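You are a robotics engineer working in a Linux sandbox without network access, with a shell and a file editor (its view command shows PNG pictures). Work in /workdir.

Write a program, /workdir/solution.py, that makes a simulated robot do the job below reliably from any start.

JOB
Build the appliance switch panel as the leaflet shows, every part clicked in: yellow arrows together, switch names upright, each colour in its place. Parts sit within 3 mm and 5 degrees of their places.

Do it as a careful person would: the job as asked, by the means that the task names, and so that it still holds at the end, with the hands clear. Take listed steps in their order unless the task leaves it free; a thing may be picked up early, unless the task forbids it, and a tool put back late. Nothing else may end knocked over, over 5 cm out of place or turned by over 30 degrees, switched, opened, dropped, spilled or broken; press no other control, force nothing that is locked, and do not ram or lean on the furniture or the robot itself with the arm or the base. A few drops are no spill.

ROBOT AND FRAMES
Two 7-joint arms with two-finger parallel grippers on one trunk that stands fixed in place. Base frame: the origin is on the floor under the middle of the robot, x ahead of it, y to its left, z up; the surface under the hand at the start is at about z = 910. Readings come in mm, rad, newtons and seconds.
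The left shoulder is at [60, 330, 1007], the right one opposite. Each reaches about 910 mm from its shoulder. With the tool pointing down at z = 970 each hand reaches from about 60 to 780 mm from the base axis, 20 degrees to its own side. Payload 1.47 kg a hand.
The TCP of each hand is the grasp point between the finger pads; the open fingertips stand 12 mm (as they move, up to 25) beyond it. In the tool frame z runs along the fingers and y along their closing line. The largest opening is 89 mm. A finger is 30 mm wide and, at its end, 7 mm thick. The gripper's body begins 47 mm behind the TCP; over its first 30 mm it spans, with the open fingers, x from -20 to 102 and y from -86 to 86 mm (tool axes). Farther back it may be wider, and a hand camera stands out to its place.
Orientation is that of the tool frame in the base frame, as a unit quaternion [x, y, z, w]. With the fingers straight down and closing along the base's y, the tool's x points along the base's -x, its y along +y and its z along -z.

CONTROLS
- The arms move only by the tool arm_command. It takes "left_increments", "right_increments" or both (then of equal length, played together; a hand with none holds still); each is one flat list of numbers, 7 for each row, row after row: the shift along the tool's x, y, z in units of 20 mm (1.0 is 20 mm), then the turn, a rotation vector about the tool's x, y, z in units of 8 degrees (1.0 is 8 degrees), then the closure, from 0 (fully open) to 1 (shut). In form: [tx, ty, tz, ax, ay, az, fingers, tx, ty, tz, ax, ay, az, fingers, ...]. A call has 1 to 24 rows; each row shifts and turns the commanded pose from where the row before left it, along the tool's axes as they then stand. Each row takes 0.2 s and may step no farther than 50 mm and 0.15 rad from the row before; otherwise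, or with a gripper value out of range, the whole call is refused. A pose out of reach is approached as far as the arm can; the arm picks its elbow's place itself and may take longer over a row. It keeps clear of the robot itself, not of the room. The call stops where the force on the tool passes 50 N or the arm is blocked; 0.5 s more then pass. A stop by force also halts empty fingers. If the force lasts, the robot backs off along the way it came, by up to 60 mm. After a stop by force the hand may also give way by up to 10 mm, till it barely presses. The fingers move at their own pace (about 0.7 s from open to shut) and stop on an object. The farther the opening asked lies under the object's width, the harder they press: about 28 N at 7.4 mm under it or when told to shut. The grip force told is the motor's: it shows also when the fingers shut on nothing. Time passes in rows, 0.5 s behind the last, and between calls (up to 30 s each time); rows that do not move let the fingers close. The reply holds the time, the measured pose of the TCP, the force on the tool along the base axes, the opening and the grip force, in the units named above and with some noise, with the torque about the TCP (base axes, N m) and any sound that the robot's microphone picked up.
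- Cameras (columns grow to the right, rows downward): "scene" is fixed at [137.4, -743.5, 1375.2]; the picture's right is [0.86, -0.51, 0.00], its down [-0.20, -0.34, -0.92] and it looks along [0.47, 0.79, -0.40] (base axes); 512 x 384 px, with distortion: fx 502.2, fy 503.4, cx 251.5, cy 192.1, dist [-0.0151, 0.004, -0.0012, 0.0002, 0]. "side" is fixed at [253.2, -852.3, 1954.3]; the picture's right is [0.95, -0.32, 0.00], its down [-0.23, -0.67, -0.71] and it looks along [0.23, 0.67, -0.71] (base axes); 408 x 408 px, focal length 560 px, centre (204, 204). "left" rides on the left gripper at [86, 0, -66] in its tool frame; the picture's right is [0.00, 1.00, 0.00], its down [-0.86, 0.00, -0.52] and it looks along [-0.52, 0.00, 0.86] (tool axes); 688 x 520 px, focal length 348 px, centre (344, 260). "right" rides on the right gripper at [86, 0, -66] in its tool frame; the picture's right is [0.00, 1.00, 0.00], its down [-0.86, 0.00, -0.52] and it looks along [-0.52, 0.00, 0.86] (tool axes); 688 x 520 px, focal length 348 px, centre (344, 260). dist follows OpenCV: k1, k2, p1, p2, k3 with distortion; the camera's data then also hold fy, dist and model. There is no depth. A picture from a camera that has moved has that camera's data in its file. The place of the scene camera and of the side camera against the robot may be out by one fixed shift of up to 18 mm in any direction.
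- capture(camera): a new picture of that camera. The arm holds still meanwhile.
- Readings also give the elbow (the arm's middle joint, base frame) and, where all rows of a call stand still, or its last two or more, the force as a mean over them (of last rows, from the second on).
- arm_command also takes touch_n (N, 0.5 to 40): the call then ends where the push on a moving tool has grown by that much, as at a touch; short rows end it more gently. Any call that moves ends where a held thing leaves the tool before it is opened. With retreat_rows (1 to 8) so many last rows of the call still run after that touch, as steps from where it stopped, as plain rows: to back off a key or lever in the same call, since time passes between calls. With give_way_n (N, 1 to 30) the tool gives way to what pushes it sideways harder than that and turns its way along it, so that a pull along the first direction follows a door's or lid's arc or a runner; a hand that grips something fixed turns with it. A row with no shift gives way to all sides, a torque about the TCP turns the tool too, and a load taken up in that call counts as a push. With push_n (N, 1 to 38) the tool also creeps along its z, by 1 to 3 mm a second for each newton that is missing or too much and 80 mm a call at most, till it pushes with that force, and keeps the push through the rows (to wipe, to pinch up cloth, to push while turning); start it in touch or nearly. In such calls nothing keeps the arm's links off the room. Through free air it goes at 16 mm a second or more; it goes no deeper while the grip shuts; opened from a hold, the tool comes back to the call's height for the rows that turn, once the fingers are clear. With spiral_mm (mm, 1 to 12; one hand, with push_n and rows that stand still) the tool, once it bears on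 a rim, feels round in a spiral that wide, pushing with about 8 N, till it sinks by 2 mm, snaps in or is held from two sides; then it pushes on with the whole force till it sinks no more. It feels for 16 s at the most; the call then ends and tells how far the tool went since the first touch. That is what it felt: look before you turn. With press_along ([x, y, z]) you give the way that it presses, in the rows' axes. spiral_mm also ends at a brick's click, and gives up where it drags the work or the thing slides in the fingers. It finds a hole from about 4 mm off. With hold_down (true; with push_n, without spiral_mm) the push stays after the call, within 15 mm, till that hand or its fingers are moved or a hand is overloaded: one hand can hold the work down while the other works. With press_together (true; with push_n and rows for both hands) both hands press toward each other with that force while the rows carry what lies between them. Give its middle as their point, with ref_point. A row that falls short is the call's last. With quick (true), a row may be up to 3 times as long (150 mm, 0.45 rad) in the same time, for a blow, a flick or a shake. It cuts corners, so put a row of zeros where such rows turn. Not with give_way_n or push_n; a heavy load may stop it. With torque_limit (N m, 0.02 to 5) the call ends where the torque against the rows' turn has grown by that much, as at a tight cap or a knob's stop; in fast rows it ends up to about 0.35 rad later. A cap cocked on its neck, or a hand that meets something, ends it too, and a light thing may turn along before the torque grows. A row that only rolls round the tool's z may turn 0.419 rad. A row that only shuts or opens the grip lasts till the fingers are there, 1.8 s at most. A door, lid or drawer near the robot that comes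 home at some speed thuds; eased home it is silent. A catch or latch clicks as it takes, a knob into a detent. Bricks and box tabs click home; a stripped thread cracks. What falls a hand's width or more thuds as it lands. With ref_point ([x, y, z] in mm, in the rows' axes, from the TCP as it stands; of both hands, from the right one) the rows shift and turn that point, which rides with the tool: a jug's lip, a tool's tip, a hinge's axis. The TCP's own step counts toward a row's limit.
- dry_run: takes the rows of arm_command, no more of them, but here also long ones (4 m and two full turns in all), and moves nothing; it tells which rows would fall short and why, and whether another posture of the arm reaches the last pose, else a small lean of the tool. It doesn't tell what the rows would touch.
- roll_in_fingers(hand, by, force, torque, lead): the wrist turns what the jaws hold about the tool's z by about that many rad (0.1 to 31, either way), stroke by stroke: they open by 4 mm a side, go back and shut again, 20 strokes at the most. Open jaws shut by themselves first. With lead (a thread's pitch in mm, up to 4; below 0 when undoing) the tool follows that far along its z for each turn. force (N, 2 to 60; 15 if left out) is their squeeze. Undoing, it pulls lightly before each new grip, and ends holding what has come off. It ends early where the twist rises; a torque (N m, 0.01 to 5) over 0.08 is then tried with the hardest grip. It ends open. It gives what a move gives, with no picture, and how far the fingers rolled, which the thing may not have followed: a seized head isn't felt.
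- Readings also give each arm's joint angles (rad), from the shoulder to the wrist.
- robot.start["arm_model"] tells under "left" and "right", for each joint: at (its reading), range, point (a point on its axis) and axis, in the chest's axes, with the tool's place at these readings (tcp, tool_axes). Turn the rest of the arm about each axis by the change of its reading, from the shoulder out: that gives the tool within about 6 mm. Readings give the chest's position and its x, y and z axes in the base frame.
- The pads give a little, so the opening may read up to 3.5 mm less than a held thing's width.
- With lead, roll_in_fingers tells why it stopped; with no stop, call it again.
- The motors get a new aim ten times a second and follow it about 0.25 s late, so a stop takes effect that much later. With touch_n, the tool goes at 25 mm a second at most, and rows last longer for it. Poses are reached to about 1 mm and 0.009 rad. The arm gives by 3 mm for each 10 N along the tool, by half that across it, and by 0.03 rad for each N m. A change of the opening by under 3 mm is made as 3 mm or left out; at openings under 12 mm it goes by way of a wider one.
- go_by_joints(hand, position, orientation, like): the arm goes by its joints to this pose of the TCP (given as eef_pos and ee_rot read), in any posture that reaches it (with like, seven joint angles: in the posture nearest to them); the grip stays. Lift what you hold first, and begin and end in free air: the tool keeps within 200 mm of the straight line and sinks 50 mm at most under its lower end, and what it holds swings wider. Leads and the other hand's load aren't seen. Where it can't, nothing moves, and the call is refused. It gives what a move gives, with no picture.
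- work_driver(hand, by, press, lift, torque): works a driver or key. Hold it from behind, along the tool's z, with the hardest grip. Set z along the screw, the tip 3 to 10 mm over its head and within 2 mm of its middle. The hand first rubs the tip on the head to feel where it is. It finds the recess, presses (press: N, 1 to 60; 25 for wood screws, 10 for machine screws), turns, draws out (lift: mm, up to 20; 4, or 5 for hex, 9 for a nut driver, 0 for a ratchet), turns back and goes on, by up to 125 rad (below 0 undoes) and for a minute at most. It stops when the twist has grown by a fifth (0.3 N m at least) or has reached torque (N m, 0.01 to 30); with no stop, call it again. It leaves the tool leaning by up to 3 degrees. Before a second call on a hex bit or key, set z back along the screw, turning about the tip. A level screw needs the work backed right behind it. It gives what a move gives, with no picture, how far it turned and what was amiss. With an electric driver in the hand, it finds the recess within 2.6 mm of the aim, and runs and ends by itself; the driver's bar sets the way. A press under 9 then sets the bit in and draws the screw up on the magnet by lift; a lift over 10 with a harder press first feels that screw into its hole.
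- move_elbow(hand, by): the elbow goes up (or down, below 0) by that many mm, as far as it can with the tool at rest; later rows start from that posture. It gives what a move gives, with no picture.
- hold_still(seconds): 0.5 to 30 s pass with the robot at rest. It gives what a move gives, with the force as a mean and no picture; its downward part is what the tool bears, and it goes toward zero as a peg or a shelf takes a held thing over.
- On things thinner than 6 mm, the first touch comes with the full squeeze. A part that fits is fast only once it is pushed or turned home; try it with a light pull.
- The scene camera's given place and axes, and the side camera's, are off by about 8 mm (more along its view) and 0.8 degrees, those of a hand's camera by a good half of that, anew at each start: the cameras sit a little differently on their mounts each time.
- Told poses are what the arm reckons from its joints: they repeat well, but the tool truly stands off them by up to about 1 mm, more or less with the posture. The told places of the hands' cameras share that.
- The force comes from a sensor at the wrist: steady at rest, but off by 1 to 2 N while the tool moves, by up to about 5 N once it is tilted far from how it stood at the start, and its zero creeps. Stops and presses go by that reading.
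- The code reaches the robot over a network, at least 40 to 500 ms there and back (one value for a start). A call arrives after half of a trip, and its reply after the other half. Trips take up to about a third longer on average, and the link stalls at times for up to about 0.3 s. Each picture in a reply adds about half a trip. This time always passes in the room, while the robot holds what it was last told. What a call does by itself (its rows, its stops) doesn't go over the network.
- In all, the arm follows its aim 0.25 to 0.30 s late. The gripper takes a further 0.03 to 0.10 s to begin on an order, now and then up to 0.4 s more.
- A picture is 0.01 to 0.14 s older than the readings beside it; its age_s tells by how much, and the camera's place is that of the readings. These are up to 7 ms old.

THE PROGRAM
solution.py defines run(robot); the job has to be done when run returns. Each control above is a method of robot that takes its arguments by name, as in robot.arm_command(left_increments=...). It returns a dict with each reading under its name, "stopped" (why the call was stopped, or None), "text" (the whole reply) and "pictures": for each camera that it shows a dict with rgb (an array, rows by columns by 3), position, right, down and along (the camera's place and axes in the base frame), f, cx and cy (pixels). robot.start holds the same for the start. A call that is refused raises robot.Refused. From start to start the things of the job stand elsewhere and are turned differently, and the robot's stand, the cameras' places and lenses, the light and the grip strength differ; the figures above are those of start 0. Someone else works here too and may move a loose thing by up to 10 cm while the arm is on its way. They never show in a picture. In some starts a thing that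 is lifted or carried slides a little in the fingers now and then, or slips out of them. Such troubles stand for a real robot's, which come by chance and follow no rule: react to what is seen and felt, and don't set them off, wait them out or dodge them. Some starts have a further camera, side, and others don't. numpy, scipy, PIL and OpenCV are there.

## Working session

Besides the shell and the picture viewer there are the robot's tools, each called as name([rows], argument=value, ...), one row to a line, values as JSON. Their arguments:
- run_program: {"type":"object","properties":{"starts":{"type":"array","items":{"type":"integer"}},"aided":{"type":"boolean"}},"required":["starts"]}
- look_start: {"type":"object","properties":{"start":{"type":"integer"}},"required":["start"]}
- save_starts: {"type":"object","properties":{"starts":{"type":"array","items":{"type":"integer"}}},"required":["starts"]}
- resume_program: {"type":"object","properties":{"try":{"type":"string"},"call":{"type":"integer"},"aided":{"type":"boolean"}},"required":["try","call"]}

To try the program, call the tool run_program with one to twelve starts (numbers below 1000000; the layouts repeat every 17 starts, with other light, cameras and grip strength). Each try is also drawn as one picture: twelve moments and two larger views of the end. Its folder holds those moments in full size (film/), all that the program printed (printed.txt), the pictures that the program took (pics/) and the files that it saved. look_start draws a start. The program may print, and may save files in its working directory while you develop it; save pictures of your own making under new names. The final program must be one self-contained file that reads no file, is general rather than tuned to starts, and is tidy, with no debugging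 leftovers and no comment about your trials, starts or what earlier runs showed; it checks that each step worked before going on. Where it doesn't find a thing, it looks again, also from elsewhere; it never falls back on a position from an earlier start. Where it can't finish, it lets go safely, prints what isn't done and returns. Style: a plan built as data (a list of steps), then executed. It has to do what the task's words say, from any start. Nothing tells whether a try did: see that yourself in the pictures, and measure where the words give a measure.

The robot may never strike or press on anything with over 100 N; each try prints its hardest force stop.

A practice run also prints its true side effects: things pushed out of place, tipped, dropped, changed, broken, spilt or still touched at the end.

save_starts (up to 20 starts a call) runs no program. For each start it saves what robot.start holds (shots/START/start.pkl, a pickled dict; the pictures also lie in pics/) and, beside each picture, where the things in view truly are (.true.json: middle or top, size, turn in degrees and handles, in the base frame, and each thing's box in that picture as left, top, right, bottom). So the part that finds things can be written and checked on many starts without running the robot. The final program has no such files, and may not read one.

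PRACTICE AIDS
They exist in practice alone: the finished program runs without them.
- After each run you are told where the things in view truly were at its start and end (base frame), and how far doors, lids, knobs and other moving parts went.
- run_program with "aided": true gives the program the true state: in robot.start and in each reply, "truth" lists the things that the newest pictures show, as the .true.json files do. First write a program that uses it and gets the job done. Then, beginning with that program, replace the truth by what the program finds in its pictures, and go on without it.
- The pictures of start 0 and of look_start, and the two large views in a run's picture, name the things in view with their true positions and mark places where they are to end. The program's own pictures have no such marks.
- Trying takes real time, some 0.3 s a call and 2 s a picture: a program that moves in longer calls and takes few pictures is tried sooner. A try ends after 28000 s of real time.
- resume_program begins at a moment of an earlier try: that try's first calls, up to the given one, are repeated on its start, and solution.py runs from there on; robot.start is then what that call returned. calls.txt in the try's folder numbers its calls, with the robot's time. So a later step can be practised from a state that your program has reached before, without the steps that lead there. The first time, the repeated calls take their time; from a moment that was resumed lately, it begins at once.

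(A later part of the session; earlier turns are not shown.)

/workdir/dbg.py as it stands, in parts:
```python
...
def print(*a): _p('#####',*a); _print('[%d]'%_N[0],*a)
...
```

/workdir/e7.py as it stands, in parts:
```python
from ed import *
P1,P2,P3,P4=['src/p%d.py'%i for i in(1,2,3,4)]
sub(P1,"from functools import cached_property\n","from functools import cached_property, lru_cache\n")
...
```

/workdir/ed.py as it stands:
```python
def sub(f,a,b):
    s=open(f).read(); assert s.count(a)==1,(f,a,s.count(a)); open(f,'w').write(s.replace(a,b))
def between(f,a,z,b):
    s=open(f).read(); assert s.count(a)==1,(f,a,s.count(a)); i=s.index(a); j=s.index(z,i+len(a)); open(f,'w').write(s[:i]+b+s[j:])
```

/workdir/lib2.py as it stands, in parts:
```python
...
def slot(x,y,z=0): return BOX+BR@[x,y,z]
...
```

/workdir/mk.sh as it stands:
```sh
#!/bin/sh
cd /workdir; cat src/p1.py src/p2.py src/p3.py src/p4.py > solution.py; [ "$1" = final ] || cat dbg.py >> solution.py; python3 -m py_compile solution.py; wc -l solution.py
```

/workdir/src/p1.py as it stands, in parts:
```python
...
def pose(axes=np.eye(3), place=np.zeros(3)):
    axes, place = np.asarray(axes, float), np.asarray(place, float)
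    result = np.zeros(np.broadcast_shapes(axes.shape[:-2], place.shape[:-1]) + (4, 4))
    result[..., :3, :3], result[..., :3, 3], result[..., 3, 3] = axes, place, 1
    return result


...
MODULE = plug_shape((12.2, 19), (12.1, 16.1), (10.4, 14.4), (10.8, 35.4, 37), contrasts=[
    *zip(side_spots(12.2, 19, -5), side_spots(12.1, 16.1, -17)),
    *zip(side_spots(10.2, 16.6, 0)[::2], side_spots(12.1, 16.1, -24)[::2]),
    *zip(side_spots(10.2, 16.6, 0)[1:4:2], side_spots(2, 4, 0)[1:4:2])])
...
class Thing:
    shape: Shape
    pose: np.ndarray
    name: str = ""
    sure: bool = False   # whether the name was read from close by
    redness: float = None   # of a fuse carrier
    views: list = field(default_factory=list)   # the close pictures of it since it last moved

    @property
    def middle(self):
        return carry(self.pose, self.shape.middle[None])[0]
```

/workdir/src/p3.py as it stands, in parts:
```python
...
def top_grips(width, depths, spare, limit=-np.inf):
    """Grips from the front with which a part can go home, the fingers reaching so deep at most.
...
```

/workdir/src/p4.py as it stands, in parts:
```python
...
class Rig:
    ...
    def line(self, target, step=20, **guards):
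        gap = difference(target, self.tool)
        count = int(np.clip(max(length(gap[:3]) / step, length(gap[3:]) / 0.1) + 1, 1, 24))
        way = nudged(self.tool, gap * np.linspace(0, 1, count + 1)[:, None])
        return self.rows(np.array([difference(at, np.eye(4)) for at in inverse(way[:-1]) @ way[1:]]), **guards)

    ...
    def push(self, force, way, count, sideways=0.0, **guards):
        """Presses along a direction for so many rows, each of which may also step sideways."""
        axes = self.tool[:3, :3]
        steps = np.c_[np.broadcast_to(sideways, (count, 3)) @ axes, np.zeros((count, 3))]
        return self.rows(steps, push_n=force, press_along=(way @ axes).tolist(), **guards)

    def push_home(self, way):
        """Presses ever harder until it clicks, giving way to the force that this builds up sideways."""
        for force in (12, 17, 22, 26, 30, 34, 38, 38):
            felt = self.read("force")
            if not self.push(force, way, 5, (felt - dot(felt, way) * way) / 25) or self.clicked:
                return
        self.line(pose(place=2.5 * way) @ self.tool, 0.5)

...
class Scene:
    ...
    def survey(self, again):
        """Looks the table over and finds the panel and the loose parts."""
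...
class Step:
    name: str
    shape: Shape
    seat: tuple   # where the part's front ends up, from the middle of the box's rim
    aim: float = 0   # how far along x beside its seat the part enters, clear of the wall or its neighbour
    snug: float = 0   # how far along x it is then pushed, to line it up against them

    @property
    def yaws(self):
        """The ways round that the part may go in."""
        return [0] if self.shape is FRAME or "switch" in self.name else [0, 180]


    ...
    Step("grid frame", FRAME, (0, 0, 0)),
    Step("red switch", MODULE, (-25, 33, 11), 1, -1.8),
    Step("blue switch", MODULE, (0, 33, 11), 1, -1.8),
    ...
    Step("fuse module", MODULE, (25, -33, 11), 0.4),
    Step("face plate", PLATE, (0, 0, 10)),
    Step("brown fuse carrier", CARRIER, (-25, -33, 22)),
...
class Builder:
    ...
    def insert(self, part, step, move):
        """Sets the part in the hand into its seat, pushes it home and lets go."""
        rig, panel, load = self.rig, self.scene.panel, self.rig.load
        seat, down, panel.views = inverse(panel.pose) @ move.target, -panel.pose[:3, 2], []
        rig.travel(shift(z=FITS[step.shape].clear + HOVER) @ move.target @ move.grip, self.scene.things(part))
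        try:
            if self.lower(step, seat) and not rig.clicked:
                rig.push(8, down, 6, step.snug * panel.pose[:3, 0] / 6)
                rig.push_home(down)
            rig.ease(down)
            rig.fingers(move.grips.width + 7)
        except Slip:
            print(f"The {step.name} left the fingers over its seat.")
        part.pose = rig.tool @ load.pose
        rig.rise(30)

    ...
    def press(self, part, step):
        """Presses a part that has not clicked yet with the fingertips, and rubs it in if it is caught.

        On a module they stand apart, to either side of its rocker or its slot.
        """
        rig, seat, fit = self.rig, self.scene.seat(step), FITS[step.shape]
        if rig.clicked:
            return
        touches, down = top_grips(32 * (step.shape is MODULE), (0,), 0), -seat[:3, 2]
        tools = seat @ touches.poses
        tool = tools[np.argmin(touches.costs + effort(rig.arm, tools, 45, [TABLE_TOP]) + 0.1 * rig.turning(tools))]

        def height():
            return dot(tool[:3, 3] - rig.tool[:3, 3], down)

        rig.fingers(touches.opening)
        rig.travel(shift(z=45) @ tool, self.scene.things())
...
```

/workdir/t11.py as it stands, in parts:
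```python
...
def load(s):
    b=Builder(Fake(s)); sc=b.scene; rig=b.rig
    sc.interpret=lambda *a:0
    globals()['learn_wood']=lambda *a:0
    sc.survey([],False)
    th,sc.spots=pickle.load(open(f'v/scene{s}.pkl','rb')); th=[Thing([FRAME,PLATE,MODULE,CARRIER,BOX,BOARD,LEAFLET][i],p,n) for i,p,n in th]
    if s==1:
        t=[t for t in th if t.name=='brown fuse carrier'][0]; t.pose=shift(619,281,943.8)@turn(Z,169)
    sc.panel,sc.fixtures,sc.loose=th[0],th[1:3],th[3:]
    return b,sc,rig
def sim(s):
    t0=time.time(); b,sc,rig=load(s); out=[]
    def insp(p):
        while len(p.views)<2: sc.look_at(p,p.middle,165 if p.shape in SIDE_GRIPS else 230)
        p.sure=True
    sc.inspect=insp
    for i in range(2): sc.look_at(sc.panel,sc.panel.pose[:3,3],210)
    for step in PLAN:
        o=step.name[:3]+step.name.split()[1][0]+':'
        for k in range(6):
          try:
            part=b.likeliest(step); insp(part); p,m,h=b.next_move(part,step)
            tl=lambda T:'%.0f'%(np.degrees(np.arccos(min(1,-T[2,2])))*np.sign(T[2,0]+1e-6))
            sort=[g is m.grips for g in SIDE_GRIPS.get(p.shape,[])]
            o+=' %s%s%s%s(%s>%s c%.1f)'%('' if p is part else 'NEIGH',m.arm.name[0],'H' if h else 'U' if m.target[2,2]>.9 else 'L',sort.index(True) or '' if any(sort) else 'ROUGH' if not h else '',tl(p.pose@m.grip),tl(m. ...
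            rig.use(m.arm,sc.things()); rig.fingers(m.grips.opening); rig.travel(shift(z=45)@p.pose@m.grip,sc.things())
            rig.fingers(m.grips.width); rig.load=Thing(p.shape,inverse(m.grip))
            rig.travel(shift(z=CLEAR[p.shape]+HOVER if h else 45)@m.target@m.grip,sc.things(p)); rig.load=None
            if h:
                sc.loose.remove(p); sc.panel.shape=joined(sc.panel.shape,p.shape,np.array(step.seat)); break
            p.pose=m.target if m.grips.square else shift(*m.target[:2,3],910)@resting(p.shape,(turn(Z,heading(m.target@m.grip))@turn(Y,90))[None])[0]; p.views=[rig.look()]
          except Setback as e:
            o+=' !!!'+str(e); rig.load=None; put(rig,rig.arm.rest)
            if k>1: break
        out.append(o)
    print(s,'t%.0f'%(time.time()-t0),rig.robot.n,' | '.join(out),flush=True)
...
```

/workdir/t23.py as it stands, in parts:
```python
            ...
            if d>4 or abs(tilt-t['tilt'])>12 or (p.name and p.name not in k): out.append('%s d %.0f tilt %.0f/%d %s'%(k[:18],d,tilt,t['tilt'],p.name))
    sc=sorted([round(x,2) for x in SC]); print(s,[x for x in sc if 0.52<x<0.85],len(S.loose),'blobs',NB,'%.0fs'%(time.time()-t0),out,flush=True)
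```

```bash
cd /workdir && grep -v PIC runs/026_start34/dbg.txt | awk '/c44[0-9]/{f=1} f{print} /c49[0-9]/{exit}' | cut -c1-190
```

```text
1757     c441 r arm 1  [313.3 163.2 996.6] F [-0.1  1.6  0. ] o 50.1   
1762     c442 r arm 15 {'touch_n': 6} [314.4 163.9 961.9] F [-0.2  1.5 -0.1] o 50.1   
1764     c443 r arm 1  [314.4 164.  962.1] F [-0.2  1.4 -0.1] o 50.1   
1766     c444 r arm 1  [313.9 163.3 962.3] F [-0.2  1.5 -0.1] o 50.1   
1770     c445 r arm 2  [314.  163.3 962.4] F [-0.2  1.3  0. ] o 38.1   
1776     c446 r arm 4  [ 313.5  162.5 1006.5] F [-0.2  1.3 -0.5] o 38.1   
1776 insert fuse module fuse module
1780     c447 r go_   [ 313.9  162.2 1115.7] F [-0.1  1.5 -0.3] o 38.1   dq 0.01
1789     c448 r go_   [ 505.   -12.5 1086.3] F [-0.2  1.5 -0.5] o 38.1   dq 0.05
1792   hold [ 1.7 -0.  -2.8  0.  -0.4 -0. ] agr 1.00 TRUE fuse module d[ 2.7 -1.1  2.6] tilt 1/0 yaw 164.6/-15.0
1792   panel [ 0.1 -0.4  0.2 -0.1  0.1  0. ] agr 0.99 TRUE back box block d[ 0.4 -0.4  0.4] tilt 0/0 yaw 164.9/165.0
1797     c450 r arm 2  [ 502.6  -12.3 1068.5] F [-0.1  1.5 -0.4] o 38.1   
1800     c451 r arm 1  [ 503.1  -12.2 1068.1] F [-0.3  1.5 -0.5] o 38.1   
1804     c452 r arm 1  [ 502.   -11.4 1068.2] F [-0.1  1.6 -0.4] o 38.1   
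1819     c453 r arm 24 {'push_n': 5} [ 502.5  -11.6 1030.4] F [-1.2  0.6  4.4] o 38.1   
1828     c454 r arm 6 {'push_n': 8} [ 502.6  -11.6 1030.4] F [-2.5  0.9  7.4] o 38.1   
1835     c455 r arm 5 {'push_n': 12} [ 503.3  -11.4 1030.3] F [-3.7  0.  11.7] o 38.1   
1843     c456 r arm 5 {'push_n': 17} [ 503.3  -11.4 1030.2] F [-2.4 -0.6 15.8] o 38.1   
1850     c457 r arm 5 {'push_n': 22} [ 503.2  -11.3 1030.1] F [-4.4 -2.3 22.5] o 38.1   
1858     c458 r arm 5 {'push_n': 26} [ 503.2  -11.3 1030. ] F [-3.2 -1.2 24.7] o 38.1   
1865     c459 r arm 5 {'push_n': 30} [ 503.2  -11.3 1029.9] F [-5.6 -3.  30.5] o 38.1   
1874     c460 r arm 5 {'push_n': 34} [ 503.2  -11.4 1029.5] F [-2.3 -1.6 32.9] o 38.1   
1884     c461 r arm 5 {'push_n': 38} [ 503.   -11.5 1028.6] F [-0.4 -0.2 37.2] o 38.1   
1894     c462 r arm 5 {'push_n': 38} [ 503.   -11.5 1028.6] F [-0.3 -0.3 37. ] o 38.1   
1902     c463 r arm 5  [ 503.   -11.5 1028.6] F [-1.4 -1.2 41.5] o 38.1   
1910     c464 r arm 5 {'push_n': 1} [ 500.4  -11.7 1029.2] F [2.5 5.1 1.7] o 38.1   
1915     c465 r arm 2  [ 500.4  -11.8 1029.2] F [0.2 1.8 0. ] o 45.3   
1918     c466 r arm 3  [ 500.4  -13.3 1056.7] F [-0.1  1.7 -0.3] o 45.3   
1918 press fuse module fuse module
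1921     c467 r arm 2  [ 500.4  -13.3 1056.7] F [ 0.   1.7 -0.1] o 32.4   
1922     c468 r go_   [ 509.1  -14.5 1084.1] F [-0.1  1.6  0. ] o 32.4   dq 0.05
1927     c469 r arm 12 {'touch_n': 5} [ 509.2  -12.3 1055.8] F [-0.1  1.8  0.1] o 32.4   
1929     c470 r arm 1  [ 509.5  -13.9 1055. ] F [-0.1  1.9  0. ] o 32.4   
1938     c471 r arm 14 {'push_n': 6} [ 509.6  -13.  1039.5] F [-1.1  1.2  7.2] o 32.7   
1946     c472 r arm 5 {'push_n': 12} [ 509.8  -13.1 1039.3] F [-0.5  0.7 11.6] o 32.7   
1955     c473 r arm 5 {'push_n': 17} [ 511.   -14.4 1039.7] F [-0.3  1.8  0. ] o 31.5 right hand): the force on the tool passed its limit at 50 N (the reading  
1961     c474 r arm 5 {'push_n': 22} [ 511.6  -12.4 1039.5] F [-3.5 -1.3 23.9] o 32.7   
1968     c475 r arm 5 {'push_n': 26} [ 511.5  -12.9 1039.7] F [-1.9 -0.3 26.8] o 30.3   
1975     c476 r arm 5 {'push_n': 30} [ 511.5  -12.9 1039.7] F [-1.6 -1.6 29.6] o 30.3   
1982     c477 r arm 5 {'push_n': 34} [ 511.4  -12.9 1039.7] F [-2.7 -2.6 33.9] o 30.3   
1990     c478 r arm 5 {'push_n': 38} [ 511.2  -13.3 1039.3] F [-2.5 -2.5 37.5] o 31.2   
2000     c479 r arm 5 {'push_n': 38} [ 512.6  -12.2 1038.8] F [0.5 1.7 0.8] o 32.1 right hand): the force on the tool passed its limit at 78 N (the reading  
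2006     c480 r arm 5  [ 512.1  -10.6 1039.8] F [-0.6  1.1  6.1] o 31.5   
2012     c481 r arm 5 {'push_n': 1} [ 512.2  -11.  1040.2] F [0.2 2.3 2.2] o 31.2   
2015     c482 r arm 3  [ 512.4  -11.8 1074.2] F [ 0.2  1.4 -0.1] o 31.2   
2015 inspect fuse module
2018     c483 r go_   [ 497.7  -15.4 1091.8] F [ 0.1  1.7 -0.3] o 31.2   dq 0.13
2022     c484 r go_   [ 481.1  -30.2 1084.6] F [ 0.1  1.4 -0.1] o 31.2   dq 0.06
2024     c485 r arm 2  [ 481.2  -30.2 1084.8] F [0.2 1.5 0. ] o 88.8   
2030     c487 r go_   [ 463.1  -19.7 1076.9] F [ 0.1  1.6 -0.3] o 88.8   dq 0.07
2032   -> fuse module True [505.7 -13.2 996. ] z [0.01, 0.01, 1.0] agr [100.   95.8] TRUE fuse module d[-0.3 -0.2 -1. ] tilt 1/0 yaw 165.3/-15.0
2032 next_move fuse module fuse module
2032   MOVE fuse module HOME left cost 1.5 w 38/50  tilt -1 -> -0 [ 509.4  -14.  1014.8]
2032 pick fuse module
2036     c489 r go_   [ 505.6 -291.5 1135. ] F [ 0.5  1.6 -0.2] o 88.8   dq 0.01
2039     c490 r go_   [ 395.7 -455.1 1186. ] F [ 0.4  1.4 -0.2] o 88.8   dq 0.02
```

```bash
cd /workdir && cat > e8.py <<'E'
from ed import *
P1,P2,P3,P4=['src/p%d.py'%i for i in(1,2,3,4)]
between(P4,"    aim: float = 0 ","    @property\n    def yaws",'''    aim: float = 0   # how far along x beside its seat the part enters, clear of the wall or its neighbour
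    snug: bool = False   # whether it is then slid back until it touches them
    straddle: float = 0   # how far apart the fingertips stand on it, clear of its rocker or its slot

''')
between(P4,'''    Step("red switch"''','''    Step("face plate"''','''    Step("red switch", MODULE, (-25, 33, 11), aim=1, snug=True, straddle=32),
    Step("blue switch", MODULE, (0, 33, 11), aim=1, snug=True, straddle=32),
    Step("black switch", MODULE, (25, 33, 11), aim=0.4, straddle=32),
    Step("fuse module", MODULE, (-25, -33, 11), aim=1, snug=True, straddle=23),
    Step("fuse module", MODULE, (0, -33, 11), aim=1, snug=True, straddle=23),
    Step("fuse module", MODULE, (25, -33, 11), aim=0.4, straddle=23),
''')
sub(P4,'''                rig.push(8, down, 6, step.snug * panel.pose[:3, 0] / 6)
''','''                if step.snug:
                    rig.line(pose(place=-4.5 * panel.pose[:3, 0]) @ rig.tool, 0.4, touch_n=4)
''')
sub(P4,"for force in (12, 17, 22, 26, 30, 34, 38, 38):","for force in (8, 13, 18, 22, 26, 30, 34, 38, 38):")
sub(P4,'''        """Presses a part that has not clicked yet with the fingertips, and rubs it in if it is caught.

        On a module they stand apart, to either side of its rocker or its slot.
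        """''','''        """Presses a part that has not clicked yet with the fingertips, and rubs it in if it is caught."""''')
sub(P4,"top_grips(32 * (step.shape is MODULE), (0,), 0)","top_grips(step.straddle, (0,), 0)")
sub('t11.py',"sc.survey([],False)","sc.survey(False)")
sub('t11.py',"CLEAR[p.shape]","FITS[p.shape].clear")
sub('t23.py',"sc=sorted([round","import resource; print('MB',resource.getrusage(0).ru_maxrss//1024,[(p.name[:3],round(float(p.redness),2)) for p in S.loose if p.redness]); sc=sorted([round")
E
python3 e8.py; ./mk.sh; export OMP_NUM_THREADS=1 OPENBLAS_NUM_THREADS=1; ls v/scene*; (python3 t23.py 026_start34 026_start38 026_start48 026_start41 026_start47 > v/a.txt 2>&1 &  python3 t11.py 1 4 5 7 11 13 > v/b.txt 2>&1; wait); cat v/a.txt v/b.txt
```

```text
1811 solution.py
v/scene0.pkl
v/scene1.pkl
v/scene10.pkl
v/scene11.pkl
v/scene12.pkl
v/scene13.pkl
v/scene14.pkl
v/scene15.pkl
v/scene16.pkl
v/scene2.pkl
v/scene3.pkl
v/scene4.pkl
v/scene5.pkl
v/scene6.pkl
v/scene7.pkl
v/scene8.pkl
v/scene9.pkl
MB 346 [('bla', 0.28), ('red', 1.41), ('bro', 0.56)]
026_start34 [0.55, 0.56, 0.56, 0.59] 11 blobs [24, 3] 29s []
Traceback (most recent call last):
  File "/workdir/t23.py", line 27, in <module>
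    t0=time.time(); cams,V,T=views_for(s); NB.clear(); SC.clear()
                             ~~~~~~~~~^^^
  File "/workdir/t23.py", line 13, in views_for
    R=Run(s); V=[R.view(i) for i in range(20)]; T={}
  File "/workdir/rl.py", line 8, in __init__
    s.d=glob.glob('runs/%03d_*'%n if isinstance(n,int) else 'runs/'+n)[0]; s.pics,s.state=pickle.load(open(s.d+'/pics.pkl','rb'))[:2]
                                                                                                      ~~~~^^^^^^^^^^^^^^^^^^^^^^
FileNotFoundError: [Errno 2] No such file or directory: 'runs/026_start38/pics.pkl'
1 t47 260 grif: lH(-6>-6 c1.4) | reds: lL(-24>-23 c0.7) lU(60>-30 c0.9) | blus: lL(24>23 c0.9) lU(52>-38 c0.8) | blas: lU(-22>52 c1.6) | fusm: rU(52>-38 c1.1) | fusm: rL(8>8 c0.7) lU(52>-38 c0.8) | fusm: rU(-30>60 c2.1) | facp: | brof: | blaf: lL(-23>-22 c2.9) lU(54>-30 c3.5) lU(60>-30 c3.6) | redf:
4 t45 274 grif: | reds: lU1(53>-38 c1.9) | blus: | blas: lU(-23>68 c3.1) | fusm: rL(24>23 c0.8) rU(52>-38 c0.9) | fusm: rL(15>15 c1.1) rU(60>-30 c0.9) | fusm: lL(-7>-8 c1.1) lU(52>-38 c0.8) | facp: | brof: lLROUGH(0>0 c3.5) lU(49>-30 c2.7) lL(5>0 c2.9) rL(-8>-8 c2.5) lU(60>-30 c2.7) | blaf: rU(60>-30 c3.0) | redf:
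5 t46 274 grif: | reds: lU(-21>68 c1.9) | blus: lU(52>-38 c0.7) | blas: rU(43>-38 c0.7) | fusm: rL(8>8 c0.7) lU(52>-38 c0.8) | fusm: rL(-22>-23 c0.8) lU(52>-38 c0.8) | fusm: rL3(14>30 c0.6) lU(52>-38 c0.8) | facp: | brof: lU(-13>68 c2.6) lLROUGH(7>7 c2.2) lL3(21>38 c2.8) | blaf: rU(60>-30 c3.3) | redf: rU(60>-30 c2.7)
7 t40 250 grif: | reds: lU(-31>60 c1.3) | blus: lU(-27>52 c1.1) | blas: | fusm: | fusm: rL2(-2>0 c1.7) rU(52>-38 c0.8) | fusm: rL3(12>30 c0.6) lU(-37>52 c0.9) | facp: | brof: lU(-35>52 c4.1) lL3(4>0 c2.5) lU(64>-15 c2.1) | blaf: | redf: rU(60>-30 c2.7)
11 t51 316 grif: | reds: lU(52>-38 c0.8) | blus: lL3(1>0 c0.4) rU(52>-38 c1.0) | blas: lU(53>-38 c0.8) | fusm: rU(52>-38 c0.9) | fusm: lL3(7>8 c1.3) lU(52>-38 c0.8) | fusm: rL(16>15 c0.9) lU(-30>60 c1.0) | facp: | brof: lL(7>0 c1.9) lLROUGH(0>0 c3.2) lL(-15>-22 c2.8) rU(60>-30 c2.9) | blaf: rL(0>0 c2.3) lU(60>-30 c2.7) | redf: lU(60>-30 c2.7)
13 t55 266 grif: | reds: lU(42>-38 c0.6) | blus: lL(0>0 c0.9) lU(60>-30 c0.9) | blas: lL(8>8 c1.9) rU(52>-38 c0.8) | fusm: rL(18>0 c0.7) rU(52>-38 c0.8) | fusm: lL1(7>8 c1.9) lU(52>-38 c0.8) | fusm: lU(22>-45 c2.9) | facp: | brof: lL(8>0 c2.7) lU(63>-15 c2.3) lL3(15>15 c2.5) lU(60>-30 c2.8) | blaf: rU(60>-30 c2.8) | redf:
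```

run_program(starts=[52,56,57,59,60,61,62,63], aided=true)

```text
start 52: the program ran to its end; ended at 1821 s after 979 calls; force stops 0; side effects: none; picture: runs/028_start52/film.png
truly, at the start (base frame, mm): back box block middle [601.0, -66.0, 961.0], turned -89.0 degrees; grid frame middle [572.0, 144.0, 935.0], turned -89.0 degrees; red switch module middle [751.0, 351.0, 922.0], turned 136.0 degrees; blue switch module middle [713.0, 113.0, 931.0], turned 95.0 degrees; black switch module middle [762.0, 37.0, 928.0], turned 1.0 degrees; fuse module middle [749.0, -199.0, 931.0], turned 17.0 degrees; fuse module middle [705.0, -258.0, 931.0], turned -101.0 degrees; fuse module middle [661.0, -415.0, 931.0], turned -20.0 degrees; face plate middle [581.0, -281.0, 938.0], turned -89.0 degrees; brown fuse carrier middle [619.0, 281.0, 931.0], turned 169.0 degrees; black fuse carrier middle [728.0, 232.0, 926.0], turned -32.0 degrees; red fuse carrier middle [611.0, 378.0, 917.0], turned 121.0 degrees; switch parts board middle [616.0, -65.0, 921.0], turned -89.0 degrees
truly, at the end (base frame, mm): back box block middle [602.0, -66.0, 961.0], turned -89.0 degrees; grid frame middle [602.0, -66.0, 1002.0], turned -89.0 degrees; red switch module middle [634.0, -41.0, 998.0], turned -89.0 degrees; blue switch module middle [635.0, -66.0, 998.0], turned -89.0 degrees; black switch module middle [636.0, -91.0, 998.0], turned -88.0 degrees; fuse module middle [749.0, -199.0, 931.0], turned 17.0 degrees; fuse module middle [317.0, 161.0, 922.0], turned -139.0 degrees; fuse module middle [568.0, -42.0, 997.0], turned -89.0 degrees; face plate middle [581.0, -281.0, 938.0], turned -89.0 degrees; brown fuse carrier middle [619.0,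 281.0, 931.0], turned 169.0 degrees; black fuse carrier middle [729.0, 232.0, 926.0], turned -32.0 degrees; red fuse carrier middle [611.0, 378.0, 917.0], turned 121.0 degrees
truly, parts that move: narrow peninsula cupboard door turns from 0 (shut) to 88 (open) degrees: 0 at the start, 0 to 0 on the way, 0 at the end
[90] The grid frame is clicked in.
[180] The red switch is clicked in.
[258] The blue switch is clicked in.
[316] The black switch is clicked in.
[371] The fuse module is clicked in.
[408] Setback: the fuse module is no longer there.
[501] Setback: the fuse module is no longer there.
[597] Setback: the fuse module is no longer there.
[693] Setback: the fuse module is no longer there.
[789] Setback: the fuse module is no longer there.
[883] Setback: the fuse module is no longer there.
[975] Setback: the fuse module is no longer there.
[979] Not done: fuse module, fuse module, face plate, brown fuse carrier, black fuse carrier, red fuse carrier.
MB 554 cpu 218 calls [979, 259] real 2388

start 56: the program ran to its end; ended at 2106 s after 1040 calls; force stops 0; side effects: grid holder is still touched; picture: runs/028_start56/film.png
truly, at the start (base frame, mm): back box block middle [473.0, -68.0, 961.0], turned 92.0 degrees; grid frame middle [556.0, 160.0, 935.0], turned -90.0 degrees; red switch module middle [618.0, 356.0, 922.0], turned 167.0 degrees; blue switch module middle [665.0, 53.0, 931.0], turned -97.0 degrees; black switch module middle [738.0, -141.0, 930.0], turned 1.0 degrees; fuse module middle [711.0, -70.0, 931.0], turned 180.0 degrees; fuse module middle [698.0, -256.0, 931.0], turned 127.0 degrees; fuse module middle [748.0, -402.0, 927.0], turned -4.0 degrees; face plate middle [556.0, -265.0, 938.0], turned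 -90.0 degrees; brown fuse carrier middle [516.0, 362.0, 917.0], turned 144.0 degrees; black fuse carrier middle [661.0, 324.0, 917.0], turned -165.0 degrees; red fuse carrier middle [745.0, 289.0, 921.0], turned -9.0 degrees; switch parts board middle [596.0, -50.0, 921.0], turned -90.0 degrees
truly, at the end (base frame, mm): back box block middle [473.0, -71.0, 961.0], turned 91.0 degrees; grid frame middle [473.0, -71.0, 1002.0], turned 91.0 degrees; red switch module middle [441.0, -96.0, 998.0], turned 91.0 degrees; blue switch module middle [440.0, -71.0, 998.0], turned 91.0 degrees; black switch module middle [440.0, -46.0, 998.0], turned 91.0 degrees; fuse module middle [507.0, -95.0, 997.0], turned 91.0 degrees; fuse module middle [-15.0, 186.0, 752.0], turned 74.0 degrees; fuse module middle [506.0, -70.0, 997.0], turned -89.0 degrees; face plate middle [556.0, -265.0, 938.0], turned -90.0 degrees; brown fuse carrier middle [516.0, 362.0, 917.0], turned 144.0 degrees; black fuse carrier middle [661.0, 324.0, 917.0], turned -165.0 degrees; red fuse carrier middle [746.0, 289.0, 921.0], turned -8.0 degrees
[97] The grid frame is clicked in.
[152] The red switch is clicked in.
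[244] Setback: the blue switch is not to be seen.
[330] Setback: the blue switch is not where it was.
[446] The blue switch is clicked in.
[504] The black switch is clicked in.
[555] The fuse module is clicked in.
[600] Setback: the part slipped out of the fingers.
[765] The fuse module is clicked in.
[776] Setback: the fuse module is not to be seen.
[861] Setback: the fuse module is not to be seen.
[948] Setback: the fuse module is not to be seen.
[1037] Setback: the fuse module is not to be seen.
[1040] Not done: fuse module, face plate, brown fuse carrier, black fuse carrier, red fuse carrier.
MB 583 cpu 224 calls [1040, 277] real 2950

start 57: the program ran to its end; ended at 1652 s after 1085 calls; force stops 0; side effects: grid switch black is still touched; picture: runs/028_start57/film.png
truly, at the start (base frame, mm): back box block middle [536.0, 68.0, 961.0], turned -175.0 degrees; grid frame middle [556.0, 260.0, 935.0], turned -90.0 degrees; red switch module middle [718.0, 301.0, 931.0], turned -26.0 degrees; blue switch module middle [729.0, -52.0, 931.0], turned 67.0 degrees; black switch module middle [746.0, 210.0, 928.0], turned 0.0 degrees; fuse module middle [662.0, -91.0, 931.0], turned -162.0 degrees; fuse module middle [661.0, -151.0, 931.0], turned 171.0 degrees; fuse module middle [710.0, -196.0, 931.0], turned 136.0 degrees; face plate middle [556.0, -165.0, 938.0], turned -90.0 degrees; brown fuse carrier middle [678.0, 366.0, 926.0], turned -161.0 degrees; black fuse carrier middle [500.0, 436.0, 917.0], turned 168.0 degrees; red fuse carrier middle [600.0, 428.0, 917.0], turned -154.0 degrees; switch parts board middle [596.0, 50.0, 921.0], turned -90.0 degrees
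truly, at the end (base frame, mm): back box block middle [536.0, 68.0, 961.0], turned -175.0 degrees; grid frame middle [536.0, 68.0, 1002.0], turned -175.0 degrees; red switch module middle [564.0, 37.0, 998.0], turned -175.0 degrees; blue switch module middle [539.0, 35.0, 998.0], turned -175.0 degrees; black switch module middle [11.0, 90.0, 760.0], turned -62.0 degrees; fuse module middle [315.0, -40.0, 922.0], turned 120.0 degrees; fuse module middle [315.0, 160.0, 928.0], turned -61.0 degrees; fuse module middle [711.0, -196.0, 931.0], turned 136.0 degrees; face plate middle [556.0, -165.0, 938.0], turned -90.0 degrees; brown fuse carrier middle [679.0, 366.0, 926.0], turned -161.0 degrees; black fuse carrier middle [500.0, 436.0, 917.0], turned 168.0 degrees; red fuse carrier middle [600.0, 428.0, 917.0], turned -154.0 degrees
[107] The grid frame is clicked in.
[165] The red switch is clicked in.
[284] The blue switch is clicked in.
[292] Setback: the black switch is not where it was.
[456] Setback: the part slipped out of the fingers.
[592] Setback: the black switch is not to be seen.
[734] Setback: the black switch is not to be seen.
[849] Setback: the black switch is not to be seen.
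[965] Setback: the black switch is not to be seen.
[1082] Setback: the black switch is not to be seen.
[1085] Not done: black switch, fuse module, fuse module, fuse module, face plate, brown fuse carrier, black fuse carrier, red fuse carrier.
MB 516 cpu 235 calls [1085, 299] real 2504

start 59: the program ran to its end; ended at 1871 s after 1202 calls; force stops 0; side effects: none; picture: runs/028_start59/film.png
truly, at the start (base frame, mm): back box block middle [598.0, -30.0, 961.0], turned -70.0 degrees; grid frame middle [520.0, 178.0, 935.0], turned -86.0 degrees; red switch module middle [688.0, 391.0, 922.0], turned -120.0 degrees; blue switch module middle [654.0, 126.0, 939.0], turned -86.0 degrees; black switch module middle [650.0, 186.0, 939.0], turned -86.0 degrees; fuse module middle [674.0, -178.0, 937.0], turned -86.0 degrees; fuse module middle [737.0, -220.0, 928.0], turned 4.0 degrees; fuse module middle [565.0, -355.0, 931.0], turned -106.0 degrees; face plate middle [548.0, -246.0, 938.0], turned -86.0 degrees; brown fuse carrier middle [590.0, 391.0, 917.0], turned 179.0 degrees; black fuse carrier middle [517.0, 397.0, 917.0], turned 100.0 degrees; red fuse carrier middle [520.0, 428.0, 917.0], turned -134.0 degrees
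truly, at the end (base frame, mm): back box block middle [603.0, -26.0, 961.0], turned -71.0 degrees; grid frame middle [603.0, -26.0, 1002.0], turned -71.0 degrees; red switch module middle [626.0, 8.0, 998.0], turned -71.0 degrees; blue switch module middle [634.0, -15.0, 998.0], turned -71.0 degrees; black switch module middle [642.0, -39.0, 998.0], turned -71.0 degrees; fuse module middle [564.0, -13.0, 997.0], turned -71.0 degrees; fuse module middle [572.0, -36.0, 997.0], turned 109.0 degrees; fuse module middle [580.0, -60.0, 997.0], turned -71.0 degrees; face plate middle [603.0, -26.0, 1009.0], turned 108.0 degrees; brown fuse carrier middle [564.0, -13.0, 1014.0], turned 110.0 degrees; black fuse carrier middle [572.0, -36.0, 1014.0], turned 108.0 degrees; red fuse carrier middle [580.0, -60.0, 1014.0], turned 108.0 degrees
[92] The grid frame is clicked in.
[119] Setback: the part slipped out of the fingers.
[256] The red switch is clicked in.
[287] The blue switch is clicked in.
[314] The black switch is clicked in.
[349] The fuse module is clicked in.
[389] Setback: the part slipped out of the fingers.
[511] The fuse module is clicked in.
[555] The fuse module left the fingers over its seat.
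[579] Setback: no grip on the fuse module is free.
[703] Setback: the part slipped out of the fingers.
[836] The fuse module is clicked in.
[872] The face plate is clicked in.
[931] Setback: the part slipped out of the fingers.
[1092] The brown fuse carrier is clicked in.
[1147] The black fuse carrier is clicked in.
[1199] The red fuse carrier is clicked in.
[1202] The panel is built.
MB 654 cpu 195 calls [1202, 268] real 2668

start 60: the program ran to its end; ended at 1731 s after 1088 calls; force stops 0; side effects: none; picture: runs/028_start60/film.png
truly, at the start (base frame, mm): back box block middle [515.0, -51.0, 961.0], turned 173.0 degrees; grid frame middle [561.0, 154.0, 935.0], turned -92.0 degrees; red switch module middle [711.0, 296.0, 931.0], turned 63.0 degrees; blue switch module middle [721.0, -110.0, 931.0], turned 152.0 degrees; black switch module middle [717.0, -49.0, 931.0], turned -104.0 degrees; fuse module middle [699.0, -212.0, 931.0], turned 161.0 degrees; fuse module middle [653.0, -156.0, 931.0], turned 92.0 degrees; fuse module middle [737.0, -344.0, 927.0], turned -2.0 degrees; face plate middle [549.0, -270.0, 938.0], turned -92.0 degrees; brown fuse carrier middle [549.0, 357.0, 917.0], turned -144.0 degrees; black fuse carrier middle [655.0, 200.0, 926.0], turned -176.0 degrees; red fuse carrier middle [627.0, 341.0, 917.0], turned -118.0 degrees; switch parts board middle [595.0, -57.0, 921.0], turned -92.0 degrees
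truly, at the end (base frame, mm): back box block middle [511.0, -55.0, 960.0], turned 176.0 degrees; grid frame middle [510.0, -55.0, 1001.0], turned 176.0 degrees; red switch module middle [533.0, -90.0, 998.0], turned 176.0 degrees; blue switch module middle [508.0, -88.0, 997.0], turned 176.0 degrees; black switch module middle [483.0, -86.0, 997.0], turned 176.0 degrees; fuse module middle [513.0, -22.0, 996.0], turned -4.0 degrees; fuse module middle [538.0, -24.0, 996.0], turned -4.0 degrees; fuse module middle [488.0, -20.0, 995.0], turned -4.0 degrees; face plate middle [510.0, -55.0, 1008.0], turned -4.0 degrees; brown fuse carrier middle [537.0, -23.0, 1013.0], turned -3.0 degrees; black fuse carrier middle [512.0, -21.0, 1013.0], turned -4.0 degrees; red fuse carrier middle [487.0, -20.0, 1012.0], turned -3.0 degrees
[105] The grid frame is clicked in.
[165] The red switch is clicked in.
[267] The blue switch is clicked in.
[348] The black switch is clicked in.
[399] The fuse module is clicked in.
[485] The fuse module is clicked in.
[556] Setback: the part slipped out of the fingers.
[689] Setback: the part slipped out of the fingers.
[834] The fuse module is clicked in.
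[879] The face plate is clicked in.
[948] The brown fuse carrier is clicked in.
[1028] The black fuse carrier is clicked in.
[1085] The red fuse carrier is clicked in.
[1088] The panel is built.
MB 591 cpu 158 calls [1088, 194] real 2552

start 61: the program ran to its end; ended at 1427 s after 763 calls; force stops 0; side effects: none; picture: runs/028_start61/film.png
truly, at the start (base frame, mm): back box block middle [516.0, 15.0, 961.0], turned 0.0 degrees; grid frame middle [552.0, 202.0, 935.0], turned -97.0 degrees; red switch module middle [583.0, 423.0, 922.0], turned 17.0 degrees; blue switch module middle [716.0, 158.0, 931.0], turned 15.0 degrees; black switch module middle [689.0, 16.0, 931.0], turned 122.0 degrees; fuse module middle [683.0, -178.0, 931.0], turned 43.0 degrees; fuse module middle [686.0, 104.0, 931.0], turned 81.0 degrees; fuse module middle [596.0, -356.0, 931.0], turned 19.0 degrees; face plate middle [503.0, -220.0, 938.0], turned -97.0 degrees; brown fuse carrier middle [638.0, 358.0, 917.0], turned 82.0 degrees; black fuse carrier middle [624.0, 287.0, 926.0], turned 104.0 degrees; red fuse carrier middle [648.0, 426.0, 917.0], turned 103.0 degrees; switch parts board middle [568.0, -11.0, 921.0], turned -97.0 degrees
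truly, at the end (base frame, mm): back box block middle [520.0, 16.0, 961.0], turned -6.0 degrees; grid frame middle [520.0, 16.0, 1002.0], turned -6.0 degrees; red switch module middle [499.0, 52.0, 998.0], turned -6.0 degrees; blue switch module middle [524.0, 49.0, 998.0], turned -6.0 degrees; black switch module middle [548.0, 47.0, 998.0], turned -6.0 degrees; fuse module middle [542.0, -19.0, 997.0], turned -6.0 degrees; fuse module middle [492.0, -14.0, 997.0], turned 174.0 degrees; fuse module middle [517.0, -16.0, 997.0], turned 174.0 degrees; face plate middle [520.0, 16.0, 1009.0], turned 174.0 degrees; brown fuse carrier middle [492.0, -13.0, 1014.0], turned 173.0 degrees; black fuse carrier middle [517.0, -16.0, 1014.0], turned 174.0 degrees; red fuse carrier middle [542.0, -19.0, 1014.0], turned 176.0 degrees
[94] The grid frame is clicked in.
[158] The red switch is clicked in.
[214] The blue switch is clicked in.
[339] The black switch is clicked in.
[365] The fuse module is clicked in.
[412] The fuse module is clicked in.
[473] The fuse module is clicked in.
[514] The face plate is clicked in.
[616] The brown fuse carrier is clicked in.
[696] The black fuse carrier is clicked in.
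[760] The red fuse carrier is clicked in.
[763] The panel is built.
MB 352 cpu 103 calls [763, 115] real 2175

start 62: the program ran to its end; ended at 1875 s after 1057 calls; force stops 0; side effects: none; picture: runs/028_start62/film.png
truly, at the start (base frame, mm): back box block middle [523.0, 66.0, 961.0], turned -84.0 degrees; grid frame middle [475.0, 272.0, 935.0], turned -84.0 degrees; red switch module middle [618.0, 409.0, 931.0], turned -56.0 degrees; blue switch module middle [650.0, 167.0, 931.0], turned -41.0 degrees; black switch module middle [652.0, 240.0, 931.0], turned -80.0 degrees; fuse module middle [659.0, 61.0, 931.0], turned 137.0 degrees; fuse module middle [675.0, -54.0, 931.0], turned -163.0 degrees; fuse module middle [599.0, -261.0, 931.0], turned 45.0 degrees; face plate middle [522.0, -150.0, 938.0], turned -84.0 degrees; brown fuse carrier middle [619.0, 523.0, 917.0], turned 179.0 degrees; black fuse carrier middle [513.0, 372.0, 926.0], turned -132.0 degrees; red fuse carrier middle [522.0, 483.0, 917.0], turned -39.0 degrees; switch parts board middle [538.0, 68.0, 921.0], turned -84.0 degrees
truly, at the end (base frame, mm): back box block middle [529.0, 82.0, 961.0], turned -87.0 degrees; grid frame middle [529.0, 82.0, 1002.0], turned -87.0 degrees; red switch module middle [561.0, 108.0, 998.0], turned -87.0 degrees; blue switch module middle [562.0, 83.0, 998.0], turned -87.0 degrees; black switch module middle [563.0, 58.0, 998.0], turned -87.0 degrees; fuse module middle [496.0, 80.0, 997.0], turned 92.0 degrees; fuse module middle [497.0, 55.0, 997.0], turned 92.0 degrees; fuse module middle [495.0, 105.0, 997.0], turned 93.0 degrees; face plate middle [529.0, 82.0, 1009.0], turned 93.0 degrees; brown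 fuse carrier middle [495.0, 105.0, 1014.0], turned 95.0 degrees; black fuse carrier middle [496.0, 80.0, 1014.0], turned 92.0 degrees; red fuse carrier middle [497.0, 55.0, 1014.0], turned 94.0 degrees
truly, parts that move: wide peninsula cupboard door turns from 0 (shut) to 100 (open) degrees: 0 at the start, 0 to 0 on the way, 0 at the end
[93] The grid frame is clicked in.
[159] The red switch is clicked in.
[245] The blue switch is clicked in.
[304] The black switch is clicked in.
[361] The fuse module is clicked in.
[455] The fuse module is clicked in.
[528] The fuse module is clicked in.
[569] The face plate is clicked in.
[588] Setback: the brown fuse carrier is not to be seen.
[706] Setback: the brown fuse carrier is not where it was.
[894] The brown fuse carrier is clicked in.
[1005] The black fuse carrier is clicked in.
[1053] The red fuse carrier is clicked in.
[1057] The panel is built.
MB 659 cpu 137 calls [1057, 196] real 2591

start 63: the program ran to its end; ended at 1657 s after 920 calls; force stops 0; side effects: none; picture: runs/028_start63/film.png
truly, at the start (base frame, mm): back box block middle [578.0, 46.0, 961.0], turned -87.0 degrees; grid frame middle [543.0, 254.0, 935.0], turned -87.0 degrees; red switch module middle [720.0, 422.0, 928.0], turned 57.0 degrees; blue switch module middle [708.0, 127.0, 931.0], turned -20.0 degrees; black switch module middle [695.0, 263.0, 931.0], turned 130.0 degrees; fuse module middle [670.0, -174.0, 931.0], turned 94.0 degrees; fuse module middle [730.0, -144.0, 931.0], turned 109.0 degrees; fuse module middle [712.0, -282.0, 931.0], turned -123.0 degrees; face plate middle [562.0, -170.0, 938.0], turned -87.0 degrees; brown fuse carrier middle [536.0, 423.0, 917.0], turned 76.0 degrees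; black fuse carrier middle [542.0, 478.0, 917.0], turned 36.0 degrees; red fuse carrier middle [712.0, 341.0, 926.0], turned -66.0 degrees; switch parts board middle [593.0, 46.0, 921.0], turned -87.0 degrees
truly, at the end (base frame, mm): back box block middle [584.0, 54.0, 961.0], turned -89.0 degrees; grid frame middle [584.0, 54.0, 1002.0], turned -89.0 degrees; red switch module middle [616.0, 80.0, 998.0], turned -88.0 degrees; blue switch module middle [617.0, 55.0, 998.0], turned -88.0 degrees; black switch module middle [617.0, 30.0, 998.0], turned -88.0 degrees; fuse module middle [550.0, 79.0, 997.0], turned 91.0 degrees; fuse module middle [551.0, 29.0, 997.0], turned 91.0 degrees; fuse module middle [551.0, 54.0, 997.0], turned 91.0 degrees; face plate middle [584.0, 54.0, 1009.0], turned 92.0 degrees; brown fuse carrier middle [550.0, 79.0, 1014.0], turned 93.0 degrees; black fuse carrier middle [551.0, 54.0, 1014.0], turned 92.0 degrees; red fuse carrier middle [551.0, 29.0, 1014.0], turned 90.0 degrees
truly, parts that move: wide peninsula cupboard door turns from 0 (shut) to 100 (open) degrees: 0 at the start, 0 to 0 on the way, 0 at the end
[88] The grid frame is clicked in.
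[148] The red switch is clicked in.
[241] The blue switch is clicked in.
[334] The black switch is clicked in.
[393] The fuse module is clicked in.
[471] The fuse module is clicked in.
[545] The fuse module is clicked in.
[585] The face plate is clicked in.
[679] The brown fuse carrier is clicked in.
[688] Setback: the black fuse carrier is not to be seen.
[840] The black fuse carrier is clicked in.
[916] The red fuse carrier is clicked in.
[920] The panel is built.
MB 678 cpu 125 calls [920, 159] real 2393
```

```bash
cd /workdir; grep -v PIC runs/028_start52/dbg.txt | awk '/c371 /{f=1} f{print} /c51[0-9] /{exit}' | grep -v ' go_ ' | cut -c1-200
```

```text
 952     c371 r arm 3  [ 566.1  -48.  1060. ] F [0.2 0.  0.2] o 45.5   
 952 press fuse module fuse module
 952 ##### The fuse module is clicked in.
 952 inspect fuse module
 959     c374 r arm 2  [ 687.1 -229.6  998.9] F [-0.7  0.2  1.6] o 88.4   
 966   -> fuse module True  [ 703.9 -258.1  931.3] z [0.18, 0.98, -0.0] agr [98.4 96.2] TRUE fuse module d[-1.1 -0.1  0.3] tilt 90/90 yaw 176.8/-101.0
 966 next_move fuse module fuse module
 968   MOVE fuse module lying right cost 0.9 w 38/52  tilt -15 -> -15 [329.2 171.9 922.2]
 968 pick fuse module
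 971     c379 r arm 2  [ 670.8 -258.9  999.7] F [-0.7  1.   0.5] o 51.4   
 975   align pick [-0.1 -0.1 -0.1 -0.1  0.  -0.2] agr 0.96 TRUE fuse module d[-1.2 -0.2  0.2] tilt 90/90 yaw -168.1/-101.0
 976     c382 r arm 2  [ 705.5 -251.3  989.7] F [-0.1  0.3 -0.6] o 51.4   
 980     c383 r arm 15 {'touch_n': 6} [ 705.4 -251.9  953.6] F [-0.4  0.2 -0.7] o 51.4   
 981     c384 r arm 1  [ 705.6 -250.5  954.6] F [-0.5  0.2 -0.8] o 51.4   
 983     c385 r arm 1  [ 705.3 -251.8  954.3] F [-0.3  0.  -0.7] o 51.4   
 985     c386 r arm 2  [ 705.3 -251.7  954.5] F [-0.4  0.  -0.7] o 38.1   
 988     c387 r arm 4  [ 704.5 -251.4  999.3] F [-0.2  0.1 -1. ] o 38.1   
 988 set_down fuse module
1008   hold [ 0.   0.2  0.3  0.2  0.3 -0.1] agr 0.98 TRUE fuse module d[-1.6 -0.9 -0.7] tilt 90/90 yaw -69.5/180.0
1012     c393 r arm 3  [319.8 164.5 957. ] F [-0.1  0.7 -0.6] o 38.1   
1016     c394 r arm 8 {'touch_n': 2.5} [320.5 164.  945.3] F [-0.6  0.5 -0.1] o 38.1 right hand): the force on the tool changed by as much as was asked; the   
1018     c395 r arm 2  [320.5 164.  945.3] F [-0.7  0.6 -0.2] o 52.2   
1021     c396 r arm 4  [319.9 164.  990.9] F [-0.5  0.5 -0.3] o 52.2   
1022 inspect fuse module
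1028     c399 r arm 2  [370.  143.5 972.3] F [-0.2 -1.9 -1.4] o 88.8   
1029   -> fuse module True  [315.5 160.2 921.7] z [0.75, 0.66, -0.01] agr [95.7 91.7] TRUE fuse module d[-1.5 -0.8 -0.3] tilt 91/90 yaw -175.5/-139.0
1029 next_move fuse module fuse module
1035   MOVE fuse module up left cost 0.8 w 38/52  tilt 53 -> -38 [315. 160. 947.]
1035 pick fuse module
1049     c404 l arm 2  [ 280.1  479.8 1230.6] F [-0.1  0.1  0.2] o 52.2   
1056   align pick [ 0.   0.  -0.   0.2  0.1  0. ] agr 0.29 TRUE fuse module d[-1.5 -0.8 -0.3] tilt 90/90 yaw 169.4/-139.0
1056 ##### Setback: the fuse module is no longer there.
1056 let_go
1059     c409 l arm 3  [ 331.2  173.5 1027.3] F [0.1 1.2 0.2] o 52.2   
1062     c410 l arm 2  [ 331.1  173.1 1027.2] F [0.1 1.  0. ] o 88.8   
1222 interpret
1239   mounts [array([ 0.8,  1.6, -3.1, -0.2, -0. ,  0.2]), array([-0.3,  2.1,  5. , -0.1, -0. ,  0.4])] spots 57
1239     [601.2 -66.7 966.7] -89 0.86 TRUE back box block d[-0.8 -0.7  0.2] tilt 0/0 yaw -88.8/-89.0
1239    face plate [ 579.7 -281.3  937.2] 91 0.89 TRUE face plate d[-1.3 -0.3 -0.8] tilt 0/0 yaw 91.1/-89.0
1239    fuse module [ 748.4 -199.4  930.1] -107 0.94 TRUE fuse module d[-0.6 -0.4 -0.9] tilt 90/90 yaw -106.8/17.0
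1239    fuse module [317.5 161.2 922.4] -175 0.93 TRUE fuse module d[0.5 0.2 0.4] tilt 90/90 yaw -175.3/-139.0
1239    red fuse carrier [612.  377.6 916.1] -51 0.84 TRUE red fuse carrier d[ 1.  -0.4 -0.9] tilt 81/81 yaw -50.6/121.0
1239    black fuse carrier [729.6 230.8 925.8] 12 0.80 TRUE black fuse carrier d[ 0.6 -1.2 -0.2] tilt 92/90 yaw 12.0/-32.0
1239    brown fuse carrier [619.9 280.5 931.2] 170 0.82 TRUE brown fuse carrier d[ 0.9 -0.5  0.2] tilt 2/0 yaw 170.4/169.0
1239     [616.1 -65.3 921.4] -89 0.71 
1239     [ 973.1  -45.3 1023.5] -87 0.71 
1239 inspect fuse module
1271   -> fuse module True  [315.9 160.5 922.7] z [0.76, 0.65, 0.0] agr [100.   93.5] TRUE fuse module d[-1.1 -0.5  0.7] tilt 90/90 yaw -111.5/-139.0
1271 next_move fuse module fuse module
1276   MOVE fuse module up left cost 0.8 w 38/52  tilt 52 -> -38 [315. 160. 947.]
1276 pick fuse module
1289     c497 l arm 2  [ 280.   479.8 1229.5] F [-0.2  0.1 -0.1] o 52.2   
1295   align pick [ 0.1  0.   0.1  0.   0.2 -0.1] agr 0.41 TRUE fuse module d[-1.1 -0.5  0.8] tilt 90/90 yaw -70.2/-139.0
1295 ##### Setback: the fuse module is no longer there.
1295 let_go
1297     c502 l arm 3  [ 331.3  173.  1028.1] F [-0.3  0.8 -0.3] o 52.2   
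1299     c503 l arm 2  [ 331.3  172.9 1027.9] F [-0.2  0.7 -0.3] o 88.8   
```

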